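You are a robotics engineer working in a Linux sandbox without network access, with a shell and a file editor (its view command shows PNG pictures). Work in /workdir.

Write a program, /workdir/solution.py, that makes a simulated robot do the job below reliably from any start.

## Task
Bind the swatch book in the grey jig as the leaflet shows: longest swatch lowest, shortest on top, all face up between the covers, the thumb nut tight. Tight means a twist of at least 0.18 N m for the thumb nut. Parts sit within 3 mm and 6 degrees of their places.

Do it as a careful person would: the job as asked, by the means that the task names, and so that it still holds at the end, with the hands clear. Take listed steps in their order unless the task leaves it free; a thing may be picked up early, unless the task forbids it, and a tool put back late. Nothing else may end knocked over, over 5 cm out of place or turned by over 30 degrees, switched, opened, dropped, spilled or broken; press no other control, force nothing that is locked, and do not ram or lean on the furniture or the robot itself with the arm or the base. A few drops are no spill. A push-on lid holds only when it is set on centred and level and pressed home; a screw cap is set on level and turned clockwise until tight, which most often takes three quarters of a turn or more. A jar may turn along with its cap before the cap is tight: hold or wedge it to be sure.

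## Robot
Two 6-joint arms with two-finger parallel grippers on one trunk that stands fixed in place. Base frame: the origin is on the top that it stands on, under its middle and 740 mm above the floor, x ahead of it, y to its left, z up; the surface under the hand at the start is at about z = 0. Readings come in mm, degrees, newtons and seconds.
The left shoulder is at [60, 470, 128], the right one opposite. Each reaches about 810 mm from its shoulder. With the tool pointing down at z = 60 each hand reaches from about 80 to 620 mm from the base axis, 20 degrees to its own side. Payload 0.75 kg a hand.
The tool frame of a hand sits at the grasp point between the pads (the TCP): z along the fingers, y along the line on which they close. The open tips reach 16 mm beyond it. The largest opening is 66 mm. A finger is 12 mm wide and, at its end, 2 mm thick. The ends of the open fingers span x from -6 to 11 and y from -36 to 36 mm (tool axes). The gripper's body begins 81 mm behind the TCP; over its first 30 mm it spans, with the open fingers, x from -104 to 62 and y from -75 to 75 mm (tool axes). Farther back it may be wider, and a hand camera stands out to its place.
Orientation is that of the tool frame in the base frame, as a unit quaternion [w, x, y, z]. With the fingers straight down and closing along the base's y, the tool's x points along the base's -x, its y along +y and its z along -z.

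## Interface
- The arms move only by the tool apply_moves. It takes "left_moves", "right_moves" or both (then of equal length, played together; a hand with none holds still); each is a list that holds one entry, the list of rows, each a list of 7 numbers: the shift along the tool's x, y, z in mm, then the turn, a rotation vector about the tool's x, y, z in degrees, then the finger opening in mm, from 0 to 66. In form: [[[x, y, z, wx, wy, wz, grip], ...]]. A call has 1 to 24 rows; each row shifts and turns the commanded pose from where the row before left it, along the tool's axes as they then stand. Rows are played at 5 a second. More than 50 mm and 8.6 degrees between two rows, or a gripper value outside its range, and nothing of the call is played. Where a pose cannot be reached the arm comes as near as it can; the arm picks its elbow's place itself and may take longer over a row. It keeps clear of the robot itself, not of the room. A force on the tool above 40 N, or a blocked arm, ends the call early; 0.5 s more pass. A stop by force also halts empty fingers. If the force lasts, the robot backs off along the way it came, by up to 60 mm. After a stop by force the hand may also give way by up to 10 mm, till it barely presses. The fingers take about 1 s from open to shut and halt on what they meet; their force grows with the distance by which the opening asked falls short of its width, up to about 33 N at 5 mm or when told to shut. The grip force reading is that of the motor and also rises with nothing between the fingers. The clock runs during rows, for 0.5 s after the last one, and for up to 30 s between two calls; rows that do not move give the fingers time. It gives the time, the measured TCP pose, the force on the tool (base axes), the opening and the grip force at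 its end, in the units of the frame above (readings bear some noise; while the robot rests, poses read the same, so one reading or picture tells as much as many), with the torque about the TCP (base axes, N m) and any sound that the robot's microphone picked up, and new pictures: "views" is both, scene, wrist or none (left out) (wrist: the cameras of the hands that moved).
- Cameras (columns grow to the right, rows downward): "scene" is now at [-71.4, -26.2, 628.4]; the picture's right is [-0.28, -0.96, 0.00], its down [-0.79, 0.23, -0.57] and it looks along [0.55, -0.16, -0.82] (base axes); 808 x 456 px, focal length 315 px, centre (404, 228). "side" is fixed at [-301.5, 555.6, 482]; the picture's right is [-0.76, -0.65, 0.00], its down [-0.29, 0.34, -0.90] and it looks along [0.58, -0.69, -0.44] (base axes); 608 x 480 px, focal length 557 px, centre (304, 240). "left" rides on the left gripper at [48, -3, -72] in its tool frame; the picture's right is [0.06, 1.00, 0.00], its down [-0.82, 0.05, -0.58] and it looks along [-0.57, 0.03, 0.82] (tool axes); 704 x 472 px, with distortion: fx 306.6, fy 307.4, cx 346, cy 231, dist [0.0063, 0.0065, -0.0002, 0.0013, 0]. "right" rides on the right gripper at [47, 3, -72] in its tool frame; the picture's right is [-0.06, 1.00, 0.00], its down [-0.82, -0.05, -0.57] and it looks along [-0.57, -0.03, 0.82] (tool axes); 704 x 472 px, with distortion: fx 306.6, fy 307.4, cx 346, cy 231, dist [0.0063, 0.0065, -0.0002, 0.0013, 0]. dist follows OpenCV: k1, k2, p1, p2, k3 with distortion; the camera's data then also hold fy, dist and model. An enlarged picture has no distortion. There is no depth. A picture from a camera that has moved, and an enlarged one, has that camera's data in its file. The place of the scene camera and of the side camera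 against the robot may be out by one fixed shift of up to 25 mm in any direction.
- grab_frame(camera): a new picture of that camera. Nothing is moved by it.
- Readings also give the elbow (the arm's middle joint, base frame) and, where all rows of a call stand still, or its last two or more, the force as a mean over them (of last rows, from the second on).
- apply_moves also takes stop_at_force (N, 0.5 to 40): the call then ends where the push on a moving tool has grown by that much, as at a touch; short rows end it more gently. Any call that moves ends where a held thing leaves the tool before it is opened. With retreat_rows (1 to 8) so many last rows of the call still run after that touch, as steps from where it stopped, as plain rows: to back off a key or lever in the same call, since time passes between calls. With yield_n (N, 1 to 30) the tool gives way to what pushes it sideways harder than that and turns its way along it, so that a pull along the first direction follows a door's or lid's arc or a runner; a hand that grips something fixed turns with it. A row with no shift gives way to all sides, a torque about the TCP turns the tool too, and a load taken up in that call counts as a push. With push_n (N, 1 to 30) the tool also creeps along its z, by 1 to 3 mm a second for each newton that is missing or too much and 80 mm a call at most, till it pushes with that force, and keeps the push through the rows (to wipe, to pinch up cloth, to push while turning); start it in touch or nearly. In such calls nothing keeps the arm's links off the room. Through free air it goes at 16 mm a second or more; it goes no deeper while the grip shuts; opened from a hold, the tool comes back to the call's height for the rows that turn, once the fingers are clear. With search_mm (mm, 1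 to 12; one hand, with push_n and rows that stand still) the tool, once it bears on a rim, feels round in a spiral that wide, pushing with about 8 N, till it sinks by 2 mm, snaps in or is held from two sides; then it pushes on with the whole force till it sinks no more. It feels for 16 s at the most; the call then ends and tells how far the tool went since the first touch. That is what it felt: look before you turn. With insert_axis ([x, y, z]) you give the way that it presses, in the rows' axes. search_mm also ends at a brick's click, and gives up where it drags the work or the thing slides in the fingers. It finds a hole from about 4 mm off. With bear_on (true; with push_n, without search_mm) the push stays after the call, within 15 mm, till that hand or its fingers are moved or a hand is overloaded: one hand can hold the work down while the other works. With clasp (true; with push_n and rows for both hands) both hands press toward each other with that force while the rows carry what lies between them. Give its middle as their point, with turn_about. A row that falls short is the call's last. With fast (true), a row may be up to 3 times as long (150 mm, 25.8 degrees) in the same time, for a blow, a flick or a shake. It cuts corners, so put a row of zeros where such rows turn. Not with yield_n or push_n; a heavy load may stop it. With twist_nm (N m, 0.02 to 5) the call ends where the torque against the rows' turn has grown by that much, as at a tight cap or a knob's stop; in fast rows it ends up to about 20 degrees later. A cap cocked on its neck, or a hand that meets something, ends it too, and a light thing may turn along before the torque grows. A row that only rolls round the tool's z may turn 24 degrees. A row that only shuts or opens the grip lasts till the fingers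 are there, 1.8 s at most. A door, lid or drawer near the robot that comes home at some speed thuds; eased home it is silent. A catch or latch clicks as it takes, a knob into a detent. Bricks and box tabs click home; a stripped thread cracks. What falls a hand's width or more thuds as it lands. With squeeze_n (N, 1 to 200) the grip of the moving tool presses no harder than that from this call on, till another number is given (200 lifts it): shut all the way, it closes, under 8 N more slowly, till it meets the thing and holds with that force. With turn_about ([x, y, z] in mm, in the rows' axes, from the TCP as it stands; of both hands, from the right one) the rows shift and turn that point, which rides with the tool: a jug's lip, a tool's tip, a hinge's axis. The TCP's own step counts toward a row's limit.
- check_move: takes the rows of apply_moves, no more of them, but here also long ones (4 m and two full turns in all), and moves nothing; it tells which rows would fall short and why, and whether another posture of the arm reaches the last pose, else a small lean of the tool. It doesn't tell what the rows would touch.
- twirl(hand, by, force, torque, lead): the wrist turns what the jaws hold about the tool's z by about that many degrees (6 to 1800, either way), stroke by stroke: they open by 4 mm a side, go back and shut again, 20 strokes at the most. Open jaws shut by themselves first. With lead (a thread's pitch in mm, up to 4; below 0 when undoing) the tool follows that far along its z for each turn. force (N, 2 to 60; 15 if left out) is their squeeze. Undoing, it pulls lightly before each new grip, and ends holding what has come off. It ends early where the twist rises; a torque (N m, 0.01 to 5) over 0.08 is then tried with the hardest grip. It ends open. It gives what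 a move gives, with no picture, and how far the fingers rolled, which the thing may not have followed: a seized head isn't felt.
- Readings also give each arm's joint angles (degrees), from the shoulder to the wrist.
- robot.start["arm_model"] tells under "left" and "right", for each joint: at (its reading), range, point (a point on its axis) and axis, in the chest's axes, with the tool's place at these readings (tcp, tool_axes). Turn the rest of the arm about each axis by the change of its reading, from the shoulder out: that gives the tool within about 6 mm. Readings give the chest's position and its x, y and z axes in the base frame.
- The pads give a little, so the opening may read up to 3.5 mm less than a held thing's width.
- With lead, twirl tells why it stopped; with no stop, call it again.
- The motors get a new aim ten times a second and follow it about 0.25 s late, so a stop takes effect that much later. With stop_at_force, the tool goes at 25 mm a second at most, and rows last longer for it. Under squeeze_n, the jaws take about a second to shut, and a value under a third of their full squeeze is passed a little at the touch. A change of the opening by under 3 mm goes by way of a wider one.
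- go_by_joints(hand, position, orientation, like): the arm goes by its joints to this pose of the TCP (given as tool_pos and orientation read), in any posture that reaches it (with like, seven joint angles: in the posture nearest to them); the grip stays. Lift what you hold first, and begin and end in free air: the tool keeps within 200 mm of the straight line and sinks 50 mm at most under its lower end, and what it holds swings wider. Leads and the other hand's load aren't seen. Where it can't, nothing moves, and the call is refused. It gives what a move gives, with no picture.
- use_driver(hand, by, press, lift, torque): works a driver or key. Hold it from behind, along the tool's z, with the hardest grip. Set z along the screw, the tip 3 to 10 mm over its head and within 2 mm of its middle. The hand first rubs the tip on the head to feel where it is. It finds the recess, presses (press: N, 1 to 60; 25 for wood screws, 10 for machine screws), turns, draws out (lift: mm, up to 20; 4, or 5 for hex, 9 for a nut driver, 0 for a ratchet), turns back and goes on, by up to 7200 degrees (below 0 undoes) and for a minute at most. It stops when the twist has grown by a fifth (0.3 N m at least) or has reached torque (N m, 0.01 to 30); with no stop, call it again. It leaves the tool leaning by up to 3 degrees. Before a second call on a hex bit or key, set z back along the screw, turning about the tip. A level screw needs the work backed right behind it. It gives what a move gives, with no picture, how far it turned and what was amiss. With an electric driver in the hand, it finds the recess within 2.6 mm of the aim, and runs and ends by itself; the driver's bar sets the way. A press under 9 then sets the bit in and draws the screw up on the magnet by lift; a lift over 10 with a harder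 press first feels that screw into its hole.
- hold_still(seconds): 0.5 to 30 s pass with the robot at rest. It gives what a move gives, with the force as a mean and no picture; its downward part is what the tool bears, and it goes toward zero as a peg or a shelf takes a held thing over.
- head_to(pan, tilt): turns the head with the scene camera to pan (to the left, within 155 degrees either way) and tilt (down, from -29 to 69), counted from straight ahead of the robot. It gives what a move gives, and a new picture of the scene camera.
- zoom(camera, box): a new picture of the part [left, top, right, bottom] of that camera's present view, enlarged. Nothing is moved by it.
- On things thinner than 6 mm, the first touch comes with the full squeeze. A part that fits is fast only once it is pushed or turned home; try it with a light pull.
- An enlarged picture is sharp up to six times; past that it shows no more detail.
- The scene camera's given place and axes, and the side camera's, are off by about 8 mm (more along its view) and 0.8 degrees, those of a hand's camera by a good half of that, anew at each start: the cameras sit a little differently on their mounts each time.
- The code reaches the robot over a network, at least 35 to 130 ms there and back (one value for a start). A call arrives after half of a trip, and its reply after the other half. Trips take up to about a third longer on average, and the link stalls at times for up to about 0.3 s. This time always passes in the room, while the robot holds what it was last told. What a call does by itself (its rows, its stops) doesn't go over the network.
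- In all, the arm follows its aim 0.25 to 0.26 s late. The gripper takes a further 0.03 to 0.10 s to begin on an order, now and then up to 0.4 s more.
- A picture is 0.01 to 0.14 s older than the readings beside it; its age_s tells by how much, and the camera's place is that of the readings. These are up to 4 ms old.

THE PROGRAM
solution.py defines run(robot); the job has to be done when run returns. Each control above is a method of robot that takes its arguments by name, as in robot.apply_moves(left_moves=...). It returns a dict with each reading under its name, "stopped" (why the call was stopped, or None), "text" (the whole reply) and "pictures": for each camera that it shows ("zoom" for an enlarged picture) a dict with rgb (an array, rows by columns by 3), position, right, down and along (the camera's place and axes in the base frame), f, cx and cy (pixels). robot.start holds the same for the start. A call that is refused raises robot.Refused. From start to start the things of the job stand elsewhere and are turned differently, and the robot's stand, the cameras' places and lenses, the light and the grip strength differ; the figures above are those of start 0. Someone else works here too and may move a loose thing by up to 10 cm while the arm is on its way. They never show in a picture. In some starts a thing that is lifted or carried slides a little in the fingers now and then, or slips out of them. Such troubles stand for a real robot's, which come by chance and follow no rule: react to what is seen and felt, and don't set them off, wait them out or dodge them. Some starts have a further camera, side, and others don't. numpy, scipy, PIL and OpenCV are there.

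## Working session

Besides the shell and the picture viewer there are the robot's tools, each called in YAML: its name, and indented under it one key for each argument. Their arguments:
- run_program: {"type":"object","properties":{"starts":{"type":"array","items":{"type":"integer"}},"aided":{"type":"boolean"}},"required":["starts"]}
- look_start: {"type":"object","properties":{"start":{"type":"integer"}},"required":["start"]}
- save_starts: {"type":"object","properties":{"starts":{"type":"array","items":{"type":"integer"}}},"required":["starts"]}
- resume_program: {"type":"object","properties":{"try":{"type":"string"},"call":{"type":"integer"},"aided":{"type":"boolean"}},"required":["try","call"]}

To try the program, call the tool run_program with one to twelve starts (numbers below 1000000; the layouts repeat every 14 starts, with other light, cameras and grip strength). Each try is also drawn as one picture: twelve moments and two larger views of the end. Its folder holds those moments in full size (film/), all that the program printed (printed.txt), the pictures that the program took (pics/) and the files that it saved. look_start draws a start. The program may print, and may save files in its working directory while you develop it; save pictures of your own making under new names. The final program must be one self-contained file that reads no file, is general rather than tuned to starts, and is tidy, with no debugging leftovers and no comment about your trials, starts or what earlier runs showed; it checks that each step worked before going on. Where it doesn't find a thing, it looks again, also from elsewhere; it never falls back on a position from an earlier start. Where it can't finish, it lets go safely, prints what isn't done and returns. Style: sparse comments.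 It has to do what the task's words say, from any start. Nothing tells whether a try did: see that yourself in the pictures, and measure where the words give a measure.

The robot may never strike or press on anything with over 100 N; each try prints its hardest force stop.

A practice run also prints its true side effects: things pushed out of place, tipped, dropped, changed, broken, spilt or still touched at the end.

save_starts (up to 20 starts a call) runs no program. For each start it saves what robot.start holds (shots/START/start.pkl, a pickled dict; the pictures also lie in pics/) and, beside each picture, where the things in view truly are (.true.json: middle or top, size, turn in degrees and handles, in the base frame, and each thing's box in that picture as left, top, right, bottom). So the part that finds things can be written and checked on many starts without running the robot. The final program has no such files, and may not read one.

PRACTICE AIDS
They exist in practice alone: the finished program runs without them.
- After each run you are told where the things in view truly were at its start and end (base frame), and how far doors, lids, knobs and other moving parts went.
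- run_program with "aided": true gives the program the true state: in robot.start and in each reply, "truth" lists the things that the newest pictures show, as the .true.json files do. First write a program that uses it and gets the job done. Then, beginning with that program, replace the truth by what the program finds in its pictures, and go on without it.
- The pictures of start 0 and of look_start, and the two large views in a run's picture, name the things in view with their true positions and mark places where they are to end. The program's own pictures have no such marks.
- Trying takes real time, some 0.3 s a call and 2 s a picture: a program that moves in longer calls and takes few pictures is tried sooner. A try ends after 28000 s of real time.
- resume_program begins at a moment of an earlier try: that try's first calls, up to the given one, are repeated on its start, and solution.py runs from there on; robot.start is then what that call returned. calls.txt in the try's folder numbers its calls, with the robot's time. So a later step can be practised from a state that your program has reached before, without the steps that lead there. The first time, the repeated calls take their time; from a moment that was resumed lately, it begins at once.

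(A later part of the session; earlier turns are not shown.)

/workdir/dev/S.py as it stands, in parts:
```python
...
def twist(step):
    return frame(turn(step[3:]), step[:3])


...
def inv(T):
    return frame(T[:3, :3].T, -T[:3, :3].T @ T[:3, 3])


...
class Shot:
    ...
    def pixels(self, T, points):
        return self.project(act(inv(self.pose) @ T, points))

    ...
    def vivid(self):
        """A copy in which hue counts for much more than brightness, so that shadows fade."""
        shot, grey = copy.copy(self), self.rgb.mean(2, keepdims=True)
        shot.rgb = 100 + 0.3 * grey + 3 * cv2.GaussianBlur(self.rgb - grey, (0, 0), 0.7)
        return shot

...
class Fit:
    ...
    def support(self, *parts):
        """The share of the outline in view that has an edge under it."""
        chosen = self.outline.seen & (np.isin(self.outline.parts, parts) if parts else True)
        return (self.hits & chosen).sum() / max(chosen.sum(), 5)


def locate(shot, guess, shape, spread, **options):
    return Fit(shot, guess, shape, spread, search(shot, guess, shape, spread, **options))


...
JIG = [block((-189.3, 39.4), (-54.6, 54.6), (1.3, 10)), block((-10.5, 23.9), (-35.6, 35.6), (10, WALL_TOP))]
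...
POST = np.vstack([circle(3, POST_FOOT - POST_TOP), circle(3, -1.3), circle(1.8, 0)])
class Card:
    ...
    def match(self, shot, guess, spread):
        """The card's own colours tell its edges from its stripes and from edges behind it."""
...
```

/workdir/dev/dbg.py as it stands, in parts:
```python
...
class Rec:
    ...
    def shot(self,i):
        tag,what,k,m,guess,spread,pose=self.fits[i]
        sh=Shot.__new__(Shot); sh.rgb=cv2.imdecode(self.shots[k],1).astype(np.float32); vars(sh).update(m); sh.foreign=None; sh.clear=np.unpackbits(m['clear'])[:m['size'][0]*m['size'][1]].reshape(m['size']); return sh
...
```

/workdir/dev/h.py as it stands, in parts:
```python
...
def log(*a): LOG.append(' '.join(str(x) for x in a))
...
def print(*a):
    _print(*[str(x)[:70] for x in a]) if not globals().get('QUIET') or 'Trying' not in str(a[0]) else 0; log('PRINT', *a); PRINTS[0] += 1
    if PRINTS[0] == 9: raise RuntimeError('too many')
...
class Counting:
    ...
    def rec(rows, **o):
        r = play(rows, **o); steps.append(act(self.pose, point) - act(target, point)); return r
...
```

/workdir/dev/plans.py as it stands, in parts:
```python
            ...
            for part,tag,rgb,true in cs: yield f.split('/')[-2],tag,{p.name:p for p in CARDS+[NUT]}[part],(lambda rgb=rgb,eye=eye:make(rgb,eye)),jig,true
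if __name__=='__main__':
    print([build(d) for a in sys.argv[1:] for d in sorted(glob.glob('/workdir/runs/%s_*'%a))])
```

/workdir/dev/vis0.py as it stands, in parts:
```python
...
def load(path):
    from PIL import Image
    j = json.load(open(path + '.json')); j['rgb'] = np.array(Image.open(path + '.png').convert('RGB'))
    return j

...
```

```bash
cd /workdir/dev; n=$(grep -n "^add \['152" ../runs/051_start318/log.txt | head -1 | cut -d: -f1); tail -n +$n ../runs/051_start318/log.txt | grep -v "^survey\|^recover\|^whereab\|^way_for\|MAP\|^TROUBLE\|corrected\|come_down\|see_jig\|^hover" | cut -c1-215 | head -50
```

```text
add ['152 mm swatch'] call 195 t 315
   PLACE [-48.8 168.3  20.    0.    0.   17.9]
   way left (20, 0) True
sight ['left', '152 mm swatch'] call 196 t 315
  #67 sight/see_post tip_shape [372.1 -53.2  73.2   0.   -0.    0.1] d [-3.3 -0.2 -0.   0.  -0.  -0. ] sup [0.95]
   POST [-3.4 -0.2] jig [375.5 -53.   -1.8   0.    0.    0.1]
  #68 look_for/match 152 mm swatch [328.5 115.7  17.4   0.5   0.3  17.8] d [ 2.  -0.9  0.7  0.5  0.2 -0.2] sup [1.0, 1.0, 1.0, 1.0]
seize ['left', '152 mm swatch'] call 200 t 326
put_in ['left'] call 212 t 344
  #71 see_held/match 152 mm swatch [373.6 -52.9  92.    0.6  -1.9  -0.2] d [-0.   0.6  0.7  0.3 -1.9  0.1] sup [0.95, 1.0, 0.0, 1.0]
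    sink put_in/hover True 1.6,0.4,10.8 0.8,-1.3,5.9 0.9,-1.4,2.5 -0.8,0.5,-1.3 0.2,0.8,-0.8 -0.0,1.0,-0.9 -0.1,1.0,-1.0 rot [ 0.8 -1.5  0.2] F [-2.4, 5.9, -0.6] elbow 42
    sink fetch/put_in True -0.1,1.0,6.0 0.3,-0.8,4.7 0.2,-1.3,2.6 0.3,-1.0,2.3 0.2,-1.0,1.4 0.2,-0.9,1.2 0.4,-0.7,-0.3 rot [ 0.4 -2.2 -0.2] F [3.2, -8.1, 6.9] elbow 44
  #72 see_held/match 152 mm swatch [371.6 -53.9  76.9   0.2  -6.6  -0.2] d [-0.7  0.1  3.1 -0.2 -4.4 -0. ] sup [0.97, 0.94, 0.0, 1.0]
  #73 see_held/match 152 mm swatch [371.  -55.1  95.5  -0.3  -0.4   0.1] d [-0.  -0.1  0.   0.1 -0.1  0.1] sup [1.0, 1.0, 0.0, 1.0]
    sink put_in/hover True -1.1,-1.8,14.3 -0.6,-0.7,10.2 -1.1,0.7,-0.4 0.3,1.3,0.3 0.9,0.4,3.7 1.2,-0.7,3.2 0.6,-0.3,-1.3 -0.4,1.3,-1.7 rot [ 0.5 -0.1 -0.1] F [-1.1, 1.1, -1.5] elbow 37
    sink fetch/put_in False -0.4,1.3,5.3 -1.2,-1.7,5.0 0.0,0.2,2.8 0.7,1.0,3.0 -0.0,2.2,2.9 0.1,1.9,6.3 rot [-0.  -0.6  0.4] F [-3.3, 6.8, -1.5] elbow 38
  #74 see_held/match 152 mm swatch [372.  -51.5  80.2   0.1  -0.7   0.5] d [-0.2 -0.1 -0.2  0.1 -0.1  0. ] sup [1.0, 0.94, 0.0, 1.0]
    sink fetch/put_in False -0.1,1.8,11.1 0.9,0.2,8.0 1.5,-0.6,8.3 1.6,-0.7,8.2 1.2,-1.8,13.7 rot [-1.2 -1.1  0.4] F [1.3, -4.0, 0.5] elbow 39
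  #75 see_held/match 152 mm swatch [373.3 -55.2  82.7  -1.2  -1.3   0.5] d [ 0.  -0.3 -0.1  0.  -0.2  0.1] sup [0.97, 0.83, 0.0, 1.0]
  #76 see_held/match 152 mm swatch [372.3 -51.7  95.    0.    0.   -0.1] d [ 0.  -0.1 -0.3 -0.1  0.1 -0.1] sup [0.97, 1.0, 0.0, 1.0]
    sink put_in/hover True 0.2,-0.5,13.9 -0.2,-0.5,5.2 -0.4,-0.5,1.4 0.9,1.3,2.3 1.3,0.5,2.6 -0.6,2.0,-4.0 -0.7,1.7,-3.9 -0.6,-0.5,-4.0 0.3,0.5,-4.0 rot [-0.   0.3  0. ] F [1.4, -5.3, -1.2] elbow 38
    sink fetch/put_in False 0.3,0.5,3.0 0.6,-0.3,2.7 0.3,-0.1,2.7 -0.1,0.0,2.9 0.4,-1.0,2.8 0.5,-1.2,6.0 rot [-0.8  0.3  0.3] F [-1.6, 4.9, -1.6] elbow 38
  #77 see_held/match 152 mm swatch [372.  -52.2  80.   -0.6   0.    0.4] d [-0.7  0.1 -0.2  0.2 -0.2  0.1] sup [0.98, 0.94, 0.0, 1.0]
    sink fetch/put_in False -0.1,-1.0,10.8 0.9,-1.9,11.8 0.9,-0.6,8.0 1.0,-0.4,8.1 rot [-0.7 -0.4 -0.5] F [0.8, -3.5, -1.2] elbow 41
  #78 see_held/match 152 mm swatch [373.  -51.7  77.   -0.6  -0.6  -0.5] d [-0.1 -0.1 -0.4  0.1 -0.2 -0. ] sup [0.84, 0.83, 0.0, 1.0]
  #79 see_held/match 152 mm swatch [373.9 -54.5  95.7  -0.2  -0.    0.3] d [-0.  -0.  -0.6 -0.1  0.2  0.1] sup [1.0, 1.0, 0.0, 1.0]
    sink put_in/hover True 1.7,0.8,14.5 0.7,-0.5,6.6 0.1,0.6,1.0 -0.2,1.2,1.1 -1.8,0.4,-0.8 -0.6,0.9,-0.2 0.1,0.5,-0.5 rot [ 0.   0.3 -0. ] F [3.6, -7.9, 0.2] elbow 34
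    sink fetch/put_in False 0.1,0.5,6.5 0.1,0.2,2.7 0.1,0.1,2.8 0.1,0.0,2.8 0.6,-0.3,2.9 0.5,-1.3,2.9 0.4,-1.3,2.9 rot [-1.6 -0.2  0.3] F [5.3, -10.7, 1.9] elbow 39
  #80 see_held/match 152 mm swatch [371.9 -56.6  77.   -1.3  -0.4   0.4] d [-0.6 -0.1 -0.1  0.4 -0.2  0.1] sup [0.98, 0.83, 0.0, 1.0]
    sink fetch/put_in False -0.2,-1.4,7.8 0.2,-1.2,8.3 0.6,-1.0,8.3 0.6,-1.4,8.5 rot [-1.3 -0.8  0.2] F [2.4, -4.8, -0.7] elbow 39
  #81 see_held/match 152 mm swatch [372.6 -56.5  77.2  -1.1  -0.8   0.3] d [-0.1 -0.  -0.4  0.2 -0.   0.1] sup [0.98, 0.94, 0.0, 1.0]
  #82 see_held/match 152 mm swatch [373.4 -53.8  95.6  -0.6   0.   -0.1] d [ 0.4 -0.1 -0.5 -0.4 -0.  -0. ] sup [1.0, 1.0, 0.0, 1.0]
    sink put_in/hover True -0.8,-0.6,14.4 0.9,-1.3,14.8 -0.5,2.2,0.3 -0.2,1.5,-3.6 -0.3,1.9,-3.5 -0.1,-0.7,-0.2 rot [-0.7  0.1  0.1] F [2.6, -8.4, -0.1] elbow 36
    sink fetch/put_in False -0.1,-0.7,6.8 0.1,-0.6,2.7 -0.2,1.3,3.0 0.1,1.0,3.0 0.2,0.7,2.9 0.3,0.3,2.8 0.3,0.5,2.9 rot [-1.  -0.1  0.3] F [1.3, -1.7, -1.1] elbow 39
  #83 see_held/match 152 mm swatch [373.9 -52.5  77.1  -0.7  -0.3   0.4] d [-0.5  0.1  0.   0.3 -0.2  0. ] sup [0.98, 0.94, 0.0, 1.0]
    sink fetch/put_in False -0.2,0.7,7.9 0.4,-0.2,8.2 1.2,-1.2,7.9 0.8,-0.0,8.2 rot [-1.1 -0.7  0.2] F [-0.7, 1.6, -1.3] elbow 40
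  #84 see_held/match 152 mm swatch [374.4 -53.2  77.1  -1.   -0.9   0.3] d [-0.4 -0.1 -0.3  0.1 -0.2  0.1] sup [0.92, 0.94, 0.0, 1.0]
  #85 see_held/match 152 mm swatch [372.7 -51.4  94.6  -0.5  -0.1   0.4] d [ 0.3 -0.1 -0.7 -0.4  0.1  0. ] sup [0.97, 1.0, 0.0, 1.0]
    sink put_in/hover True 2.5,1.8,13.4 0.7,0.4,7.8 0.6,-0.1,4.1 -0.8,-0.1,0.9 -1.0,0.2,1.3 0.8,0.6,2.0 -1.1,0.9,-2.0 -1.3,0.9,-1.9 0.2,1.3,-1.2 rot [-0.2  0.4 -0.3] F [-0.6, 1.1, -1.0] elbow 37
    sink fetch/put_in False 0.2,1.3,5.8 -0.3,0.5,2.8 -0.4,0.0,2.7 0.3,-0.6,2.6 0.5,-0.5,2.6 0.5,-0.5,2.6 0.3,-0.4,2.7 rot [-1.2 -0.3  0.2] F [1.2, -1.9, -0.9] elbow 40
  #86 see_held/match 152 mm swatch [369.8 -53.5  76.8  -1.1  -0.4   0.4] d [-0.7 -0.  -0.   0.1 -0.1  0.1] sup [0.97, 0.83, 0.0, 1.0]
    sink fetch/put_in False -0.3,-0.4,7.7 0.1,-0.1,9.0 -0.4,0.8,9.9 -1.0,1.6,10.4 rot [-0.6 -0.6 -0. ] F [-0.8, 2.8, -0.7] elbow 40
  #87 see_held/match 152 mm swatch [369.  -51.6  79.4  -0.3  -0.7   0.1] d [-0.  -0.1 -0.3  0.3 -0.1  0.1] sup [1.0, 0.89, 0.0, 1.0]
PRINT Trying again: the 152 mm swatch does not go in
set_aside ['left'] call 331 t 468
  #88 see_held/match 152 mm swatch [369.6 -52.2  91.1  -0.3  -0.5   0. ] d [ 0.2  0.  -0.5 -0.3  0.1  0.1] sup [0.98, 0.83, 0.0, 1.0]
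    sink recover/set_aside False -2.5,0.7,19.5 -1.3,-0.3,11.6 0.4,-0.5,6.0 0.4,-0.5,5.5 0.4,-0.2,5.6 0.3,-0.2,5.5 0.3,-0.2,5.7 rot [-0.2 -1.2 -0.3] F [-0.6, -0.2, 4.1] elbow 107
   SPOT [505.5 315.    4.    0.    0.    0. ]
   way left (20, 0) True
sight ['left', '152 mm swatch'] call 345 t 489
```

```bash
cd /workdir/dev; grep "^add\|POST\|PUT\|IN JIG\|PRINT\|   way\|STOPPED\|BOOK" ../runs/051_start318/log.txt | cut -c1-130 | head -64; grep "   way\|SPOT" ../runs/051_start317/log.txt | tr '\n' ' '
```

```text
add ['back cover'] call 14 t 41
   way left (10, 0) True
   POST [0. 0.] jig [375.9 -52.6  -2.7   0.    0.    0.1]
  STOPPED apply_moves stopped in row 11 (left hand): the held thing left the tool; the commanded pose is now the measured one
PRINT Trying again: the left hand met something: stopped in row 11 (left hand): the held thing left the tool; the commanded pose i
   way left (20, 0) True
   POST [0. 0.] jig [375.4 -53.4  -1.9   0.    0.    0.1]
   PUT [-3.2  0.6 56.3  0.9 -0.3 -0.1] post [0. 0.]
   POST [0. 0.] jig [375.8 -53.7  -2.    0.    0.    0.1]
   IN JIG [ 0.6 -0.8 26.3  0.1 -0.2  0.7] want z 25.0 post [0. 0.]
add ['176 mm swatch'] call 96 t 170
   way right (0, 0) True
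   POST [ 0.8 -1. ] jig [376.9 -54.2   0.3   0.    0.    0.1]
   PUT [ 0.2 -1.3 71.7 -0.1 -0.5  0.1] post [ 0.8 -1. ]
   POST [0.3 0.5] jig [376.9 -54.3   0.2   0.    0.    0.1]
   IN JIG [-0.2 -0.3 29.6  0.1 -0.4  0. ] want z 29.17 post [0.3 0.5]
add ['164 mm swatch'] call 137 t 233
   way left (20, 0) True
   POST [2.  0.5] jig [375.4 -52.9  -1.8   0.    0.    0.1]
   PUT [ 2.3  1.5 70.  -0.7 -0.1  0.1] post [2.  0.5]
   POST [-0.1 -0.1] jig [375.5 -53.3  -1.7   0.    0.    0.1]
   IN JIG [-1.5  0.9 34.2  0.   0.   0.4] want z 33.34 post [-0.1 -0.1]
add ['152 mm swatch'] call 195 t 315
   way left (20, 0) True
   POST [-3.4 -0.2] jig [375.5 -53.   -1.8   0.    0.    0.1]
PRINT Trying again: the 152 mm swatch does not go in
   way left (20, 0) True
   POST [-1.  -1.2] jig [375.2 -53.2  -1.7   0.    0.    0.1]
PRINT Trying again: the left hand cannot reach there
   way left (20, 0) True
   POST [-1.   0.3] jig [375.4 -53.2  -1.8   0.    0.    0.1]
   PUT [-1.6  1.8 73.4 -1.6 -0.2  0. ] post [-1.   0.3]
   POST [-3.6 -0.4] jig [375.2 -53.3  -1.8   0.    0.    0.1]
   IN JIG [-1.8 -0.6 38.6  0.1  0.1  0.1] want z 37.510000000000005 post [-3.6 -0.4]
add ['140 mm swatch'] call 534 t 726
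   way right (0, 0) True
   POST [-1.4 -0.3] jig [376.8 -54.2   0.2   0.    0.    0.1]
   PUT [-1.8 -0.1 71.5  0.2 -0.1  0.1] post [-1.4 -0.3]
   POST [-1.   0.6] jig [376.9 -54.3   0.6   0.    0.    0.1]
   IN JIG [-0.3  0.1 42.5  0.  -0.4 -0.1] want z 41.68000000000001 post [-1.   0.6]
add ['128 mm swatch'] call 579 t 795
   way left (0, 0) False
   way left (20, 0) True
   POST [-3.   0.5] jig [375.5 -53.3  -1.9   0.    0.    0.1]
PRINT Trying again: the 128 mm swatch does not go in
   way left (20, 0) True
   POST [1.3 0.9] jig [375.3 -53.2  -1.8   0.    0.    0.1]
   PUT [-0.1  1.6 68.   0.2 -0.2 -0.1] post [1.3 0.9]
   POST [ 0.3 -0.1] jig [375.4 -53.2  -1.7   0.    0.    0.1]
   IN JIG [-1.5  0.6 47.4 -0.1 -0.2  0.6] want z 45.85000000000001 post [ 0.3 -0.1]
add ['116 mm swatch'] call 842 t 1121
   way right (0, 0) True
   POST [-0.6 -0.2] jig [376.6 -54.2   0.3   0.    0.    0.1]
   PUT [-0.8 -0.4 71.2 -0.4  1.  -0.1] post [-0.6 -0.2]
   POST [-0.8 -0.1] jig [376.8 -54.4   0.4   0.    0.    0.1]
   IN JIG [-0.8  0.1 50.6 -0.  -0.3  0.2] want z 50.02000000000001 post [-0.8 -0.1]
add ['104 mm swatch'] call 883 t 1180
   way right (0, 0) True
   POST [-0.7 -0.1] jig [377.  -54.1   0.2   0.    0.    0.1]
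   PUT [-1.5 -0.5 71.1 -0.6  0.1  0. ] post [-0.7 -0.1]
   POST [-1.4  0.5] jig [376.6 -54.2   0.5   0.    0.    0.1]
   IN JIG [-0.9 -0.2 54.7  0.  -0.4 -0.1] want z 54.19000000000001 post [-1.4  0.5]
add ['92 mm swatch'] call 930 t 1240
   way left (20, 0) True
   way left (0, 0) True    way right (20, 0) True    way left (0, 0) True    way left (0, 0) True    way right (20, 0) True    way left (0, 0) True    way left (20, 0) True    way right (20, 0) True    way left (0, 0) True    way right (-15, 45) False    SPOT [ 468.  -142.1    5.     0.     0.   -70. ]    way right (20, 0) True    way right (0, 0) False 
```

```bash
cd /workdir/dev; cat > t59.py <<'E'
import glob,re,collections,numpy as np
rows=[]; posts=collections.defaultdict(list)
for f in sorted(glob.glob('/workdir/runs/0[3-5]*/log.txt')):
    if int(f.split('/')[-2][:3])<37: continue
    L=open(f).read().split('\n'); part=None; cur=None; pitch={}; hand=None
    for l in L:
        m=re.match(r"add \['(.*)'\]",l)
        if m: part=m[1]
        m=re.match(r"   way (\w+) \((-?\d+), (-?\d+)\) True",l)
        if m: pitch[m[1]]=int(m[2])
        m=re.match(r"sight \['(\w+)'",l)
        if m: hand=m[1]
        m=re.match(r"   POST \[(.*?)\]",l)
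        if m and part not in('back cover',None): posts[(f.split('/')[-2],hand,pitch.get(hand))].append([float(x) for x in m[1].split()])
        m=re.match(r"put_in \['(\w+)'\]",l)
        if m: cur=dict(run=f.split('/')[-2],hand=m[1],part=part,n=0,el=None,pitch=pitch.get(m[1]),ok=False); rows.append(cur)
        if cur and l.startswith('hover'): cur['n']+=1
        if cur and 'put_in/hover' in l and cur['el'] is None: cur['el']=int(l.split()[-1])
        if cur and l.startswith('   PUT'): cur['ok']=True; cur=None
        if cur and l.startswith('TROUBLE'): cur['why']=l; cur=None
for kind in ('swatch','nut','back','front'):
  print(kind)
  for lo,hi in ((0,36),(36,42),(42,48),(48,56),(56,70),(70,200)):
    r=[x for x in rows if x['el'] and lo<=x['el']<hi and kind in x['part']]
    if r: print('  el',lo,hi,'n',len(r),'hovers',sorted(collections.Counter(x['n'] for x in r).items()),'notin',sum('does not go' in x.get('why','') for x in r),'pitch',dict(collections.Counter(x['pitch'] for x in r)))
by=collections.defaultdict(list)
for (run,hand,p),v in posts.items():
    if len(v)>3: by[p].append(np.r_[np.mean(v,0),np.std(v,0)])
for p,v in by.items(): print(p,len(v),np.round(np.mean(v,0),2),'sd of means',np.round(np.std(v,0),2)[:2],'max sd',np.round(np.max(v,0),2)[2:])
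E
python3 t59.py; grep "see_post" ../runs/051_start318/log.txt | cut -c1-130 | head -12
```

```text
swatch
  el 0 36 n 1 hovers [(1, 1)] notin 0 pitch {10: 1}
  el 36 42 n 13 hovers [(1, 10), (2, 1), (3, 1), (4, 1)] notin 0 pitch {10: 1, 20: 12}
  el 42 48 n 102 hovers [(1, 95), (2, 4), (3, 1), (6, 2)] notin 2 pitch {0: 5, 20: 90, 10: 7}
  el 48 56 n 44 hovers [(1, 44)] notin 0 pitch {0: 40, 20: 4}
  el 56 70 n 104 hovers [(1, 104)] notin 0 pitch {0: 104}
  el 70 200 n 158 hovers [(1, 152), (3, 1), (4, 2), (5, 1), (6, 2)] notin 2 pitch {0: 143, 20: 13, 10: 2}
nut
  el 0 36 n 5 hovers [(1, 5)] notin 0 pitch {0: 4, 10: 1}
  el 56 70 n 22 hovers [(1, 22)] notin 0 pitch {0: 20, 10: 2}
  el 70 200 n 14 hovers [(1, 14)] notin 0 pitch {0: 13, 10: 1}
back
  el 0 36 n 1 hovers [(1, 1)] notin 0 pitch {10: 1}
  el 36 42 n 6 hovers [(1, 6)] notin 0 pitch {10: 5, 0: 1}
  el 42 48 n 1 hovers [(1, 1)] notin 0 pitch {10: 1}
  el 48 56 n 10 hovers [(1, 9), (2, 1)] notin 0 pitch {10: 2, 20: 6, 0: 2}
  el 56 70 n 10 hovers [(1, 10)] notin 0 pitch {0: 10}
  el 70 200 n 39 hovers [(1, 39)] notin 0 pitch {0: 36, 10: 2, 20: 1}
front
  el 42 48 n 9 hovers [(1, 9)] notin 0 pitch {20: 7, 0: 2}
  el 48 56 n 4 hovers [(1, 4)] notin 0 pitch {0: 3, 20: 1}
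  el 56 70 n 5 hovers [(1, 5)] notin 0 pitch {0: 5}
  el 70 200 n 27 hovers [(1, 27)] notin 0 pitch {0: 22, 20: 5}
0 63 [-0.31 -0.08  0.45  0.33] sd of means [0.4  0.25] max sd [1.45 0.7 ]
20 32 [ 0.43 -0.05  0.7   0.39] sd of means [0.51 0.22] max sd [2.05 1.04]
10 3 [-0.16 -0.55  0.43  0.16] sd of means [0.47 0.33] max sd [0.68 0.24]
  #16 sight/see_post tip_shape [379.7 -53.2  72.3  -0.   -0.    0.1] d [ 3.8 -0.7  0.  -0.  -0.  -0. ] sup [0.16]
  #24 sight/see_post tip_shape [378.3 -52.3  73.1   0.   -0.    0.1] d [ 2.9  1.1  0.   0.  -0.   0. ] sup [0.18]
  #34 sight/see_post tip_shape [378.  -54.5  73.   -0.   -0.    0.1] d [ 2.1 -0.9  0.  -0.  -0.   0. ] sup [0.48]
  #38 sight/see_post tip_shape [377.7 -55.1  75.3  -0.    0.    0.1] d [ 0.8 -1.   0.  -0.   0.  -0. ] sup [0.87]
  #48 sight/see_post tip_shape [377.2 -53.8  75.2  -0.    0.    0.1] d [-0.1  1.  -0.  -0.   0.   0. ] sup [0.92]
  #52 sight/see_post tip_shape [377.5 -52.4  73.2   0.    0.    0.1] d [ 1.9  0.3  0.   0.   0.  -0. ] sup [0.79]
  #63 sight/see_post tip_shape [375.4 -53.4  73.3  -0.    0.    0.1] d [-1.1 -0.4 -0.  -0.   0.  -0. ] sup [0.95]
  #67 sight/see_post tip_shape [372.1 -53.2  73.2   0.   -0.    0.1] d [-3.3 -0.2 -0.   0.  -0.  -0. ] sup [0.95]
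  #91 sight/see_post tip_shape [374.2 -54.4  73.3   0.   -0.    0.1] d [ 0.7 -1.1 -0.   0.  -0.  -0. ] sup [0.95]
  #105 sight/see_post tip_shape [374.4 -52.9  73.2   0.   -0.    0.1] d [-0.5  0.8 -0.   0.  -0.  -0. ] sup [0.93]
  #120 sight/see_post tip_shape [371.6 -53.7  73.2   0.    0.    0.1] d [-3.1 -0.5 -0.   0.   0.  -0. ] sup [0.95]
  #124 sight/see_post tip_shape [375.5 -54.4  75.2  -0.   -0.    0.1] d [ 0.4 -0.1  0.  -0.  -0.  -0. ] sup [1.0]
```

```bash
cd /workdir/dev; cat v.py; cat dbg.py | head -50; python3 v.py 051_start318 52 63 67 120 124 145
```

```text
from dbg import *
r=Rec(sys.argv[1]); ims=[r.show(int(i)) for i in sys.argv[2:]]; sheet(ims,2 if len(ims)<=4 else 3)
import sys,pickle,json,glob,os,time; sys.path.insert(0,'/workdir/dev')
from S import *
np.set_printoptions(precision=2,suppress=True,linewidth=200)
def tool_of(r,n):
    w,x,y,z=r[n+'_orientation']; return frame(Rotation.from_quat([x,y,z,w]).as_matrix(),r[n+'_tool_pos'])
def overlay(fits,sc=1,crop=None,label=''):
    fits=fits if isinstance(fits,(list,tuple)) else [fits]
    sh=fits[0].shot; im=sh.rgb.copy(); im[sh.clear==0]=im[sh.clear==0]*.7+[0,0,50]
    im=cv2.resize(im.clip(0,255).astype(np.uint8),None,fx=sc,fy=sc,interpolation=cv2.INTER_CUBIC)
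    for f in fits:
        for u,h in zip(sh.pixels(f.pose,f.outline.points),f.hits):
            if np.abs(u).max()<4000: cv2.circle(im,tuple(int(round(((x+.5)*sc-.5)*16)) for x in u),16,(0,255,0) if h else (255,0,0),-1,cv2.LINE_AA,4)
    if crop: im=im[int(crop[1]*sc):int(crop[3]*sc),int(crop[0]*sc):int(crop[2]*sc)].copy()
    cv2.putText(im,label,(4,16),0,.55,(255,0,255),2)
    return im
def sheet(ims,cols,out='/workdir/pics/m.png',width=1560):
    h=max(i.shape[0] for i in ims); w=max(i.shape[1] for i in ims); rows=-(-len(ims)//cols)
    W=np.zeros((rows*h,cols*w,3),np.uint8)
    for k,i in enumerate(ims): W[k//cols*h:k//cols*h+i.shape[0],k%cols*w:k%cols*w+i.shape[1]]=i
    if W.shape[1]>width: W=cv2.resize(W,None,fx=width/W.shape[1],fy=width/W.shape[1],interpolation=cv2.INTER_AREA)
    cv2.imwrite(out,W[...,::-1])
def starts(): return sorted(map(int,os.listdir('/workdir/shots')))
def start(s): return pickle.load(open(f'/workdir/shots/{s}/start.pkl','rb'))
def truth(s):
    T={}
    for f in glob.glob(f'/workdir/shots/{s}/pics/*.true.json'):
        j=json.load(open(f)); j=j if isinstance(j,list) else j.get('things',j)
        for t in j: T.setdefault(t['name'],t)
    return T
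def recs(run):
    out=[]
    for tag,rgb,v,poses in pickle.load(open(f'/workdir/runs/{run}/rec.pkl','rb')):
        sh=Shot.__new__(Shot); vars(sh).update(v); sh.foreign=None; sh.rgb=rgb.astype(np.float32); out.append((tag,sh,poses))
    return out
def raw(sh,label='',crop=None,sc=1):
    im=sh.rgb.astype(np.uint8)
    if crop: im=im[crop[1]:crop[3],crop[0]:crop[2]]
    im=cv2.resize(im,None,fx=sc,fy=sc,interpolation=cv2.INTER_CUBIC).copy(); cv2.putText(im,label,(4,16),0,.55,(255,0,255),2); return im

def rundir(run): return sorted(glob.glob(f'/workdir/runs/{run}*'))[0] if not os.path.isdir(f'/workdir/runs/{run}') else f'/workdir/runs/{run}'
class Rec:
    def __init__(self,run): self.shots,self.fits=pickle.load(open(rundir(run)+'/rec.pkl','rb'))
    def shot(self,i):
        tag,what,k,m,guess,spread,pose=self.fits[i]
        sh=Shot.__new__(Shot); sh.rgb=cv2.imdecode(self.shots[k],1).astype(np.float32); vars(sh).update(m); sh.foreign=None; sh.clear=np.unpackbits(m['clear'])[:m['size'][0]*m['size'][1]].reshape(m['size']); return sh
    def shape(self,i):
        w=self.fits[i][1]
        return {p.name:p.shape for p in CARDS+[NUT]}.get(w) or globals().get(w) or finger_shape(66)
    def show(self,i,sc=1,crop=None):
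        tag,what,k,m,guess,spread,pose=self.fits[i]
```

View /workdir/pics/m.png

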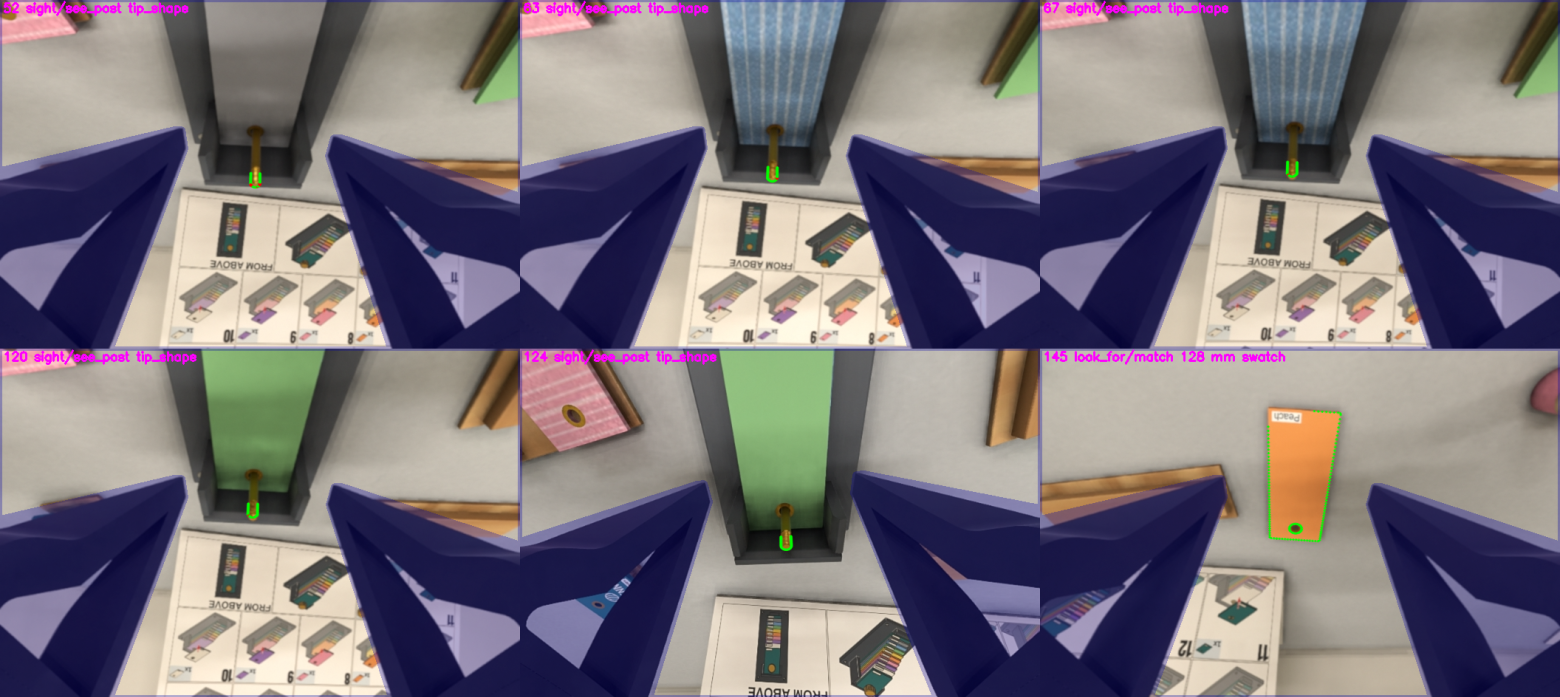

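```bash
cd /workdir/dev; cat > t60.py <<'E'
from dbg import *
import re
out=[]
for d in sorted(glob.glob('/workdir/runs/05[01]_*'))+sorted(glob.glob('/workdir/runs/038_*')):
    if not os.path.exists(d+'/rec.pkl'): continue
    r=Rec(os.path.basename(d)); L=open(d+'/log.txt').read().split('\n'); epoch=0; idx=None; items=[]; n=0
    for l in L:
        if l.startswith('add'): n+=1
        if l.startswith(('put_in','pinch','lower')): epoch+=1
        m=re.match(r"sight \['(\w+)'",l)
        if m: hand=m[1]
        m=re.match(r"  #(\d+) sight/see_post",l)
        if m: idx=int(m[1])
        m=re.match(r"   POST \[(.*?)\] jig \[(.*?)\]",l)
        if m and epoch:
            jig=twist(np.array(m[2].split(),float)); sh=r.shot(idx); guess=r.fits[idx][4]
            uv=sh.pixels(guess,[0,0,0]); u,v=int(uv[0])-60,int(uv[1])-70
            if u<0 or v<0: continue
            sh.rgb=sh.rgb[v:v+120,u:u+120].copy(); sh.clear=sh.clear[v:v+120,u:u+120].copy(); sh.centre=sh.centre-[u,v]
            items.append(dict(run=os.path.basename(d),idx=idx,hand=hand,epoch=epoch,jig=jig,shot=sh,guess=guess,eye=None,n=n))
        m=re.match(r"   IN JIG \[(.*?)\]",l)
        if m and items and items[-1]['idx']==idx: items[-1]['eye']=np.array(m[1].split(),float)[:2]
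    out+=items
pickle.dump(out,open('/tmp/posts.pkl','wb')); print(len(out))
E
python3 t60.py; cat > t61.py <<'E'
from dbg import *
import multiprocessing as mp
P=pickle.load(open('/tmp/posts.pkl','rb'))
def brass(sh):
    s=copy.copy(sh); r,g,b=np.moveaxis(cv2.GaussianBlur(sh.rgb,(0,0),0.6),2,0); k=(r-b)/(r+b+20); s.rgb=np.repeat((100+250*k)[...,None],3,2).astype(np.float32); return s
V={'plain':lambda s:s,'vivid':lambda s:s.vivid(),'brass':brass}
def one(p):
    o={}
    for k,f in V.items():
        fit=locate(f(p['shot']),p['guess'],tip_shape,[2.5,2,0,0,0,0],gaps=(1.5,1,.7,.5),count=400)
        o[k]=np.r_[(inv(p['jig'])@fit.pose)[:2,3],fit.support(),fit.outline.seen.mean()]
    return o
if __name__=='__main__':
    R=mp.Pool(2).map(one,P,16); pickle.dump(R,open('/tmp/postres.pkl','wb'))
    for k in V:
        ok=[r[k][2]>.7 and r[k][3]>.45 and -4.5<r[k][0]<3.5 and abs(r[k][1])<3 for r in R]
        d=np.array([R[i+1][k][:2]-R[i][k][:2] for i in range(len(P)-1) if ok[i] and ok[i+1] and P[i]['run']==P[i+1]['run'] and P[i]['epoch']==P[i+1]['epoch']])
        e=np.array([R[i][k][:2]-P[i]['eye'] for i in range(len(P)) if ok[i] and P[i]['eye'] is not None and P[i]['n']>1])
        print(k,'ok %.2f'%np.mean(ok),'pairs',len(d),'rms',np.sqrt((d**2).mean(0)),'>2:',(np.abs(d)>2).sum(0),'| minus eyelet mean',e.mean(0),'sd',e.std(0),'pct x',np.percentile(e[:,0],[0,1,5,95,99,100]))
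E
OMP_NUM_THREADS=1 python3 t61.py
```

```text
694
plain ok 0.92 pairs 296 rms [0.94 0.11] >2: [14  0] | minus eyelet mean [ 0.33 -0.08] sd [0.8  0.52] pct x [-4.62 -1.37 -0.8   1.47  1.68  3.6 ]
vivid ok 0.97 pairs 335 rms [0.48 0.12] >2: [0 0] | minus eyelet mean [ 0.22 -0.1 ] sd [0.67 0.52] pct x [-1.28 -1.11 -0.87  1.3   1.45  1.57]
brass ok 0.77 pairs 223 rms [0.86 0.6 ] >2: [6 3] | minus eyelet mean [0.91 0.05] sd [0.64 0.72] pct x [-1.43 -1.2  -0.13  1.82  2.03  2.21]
```

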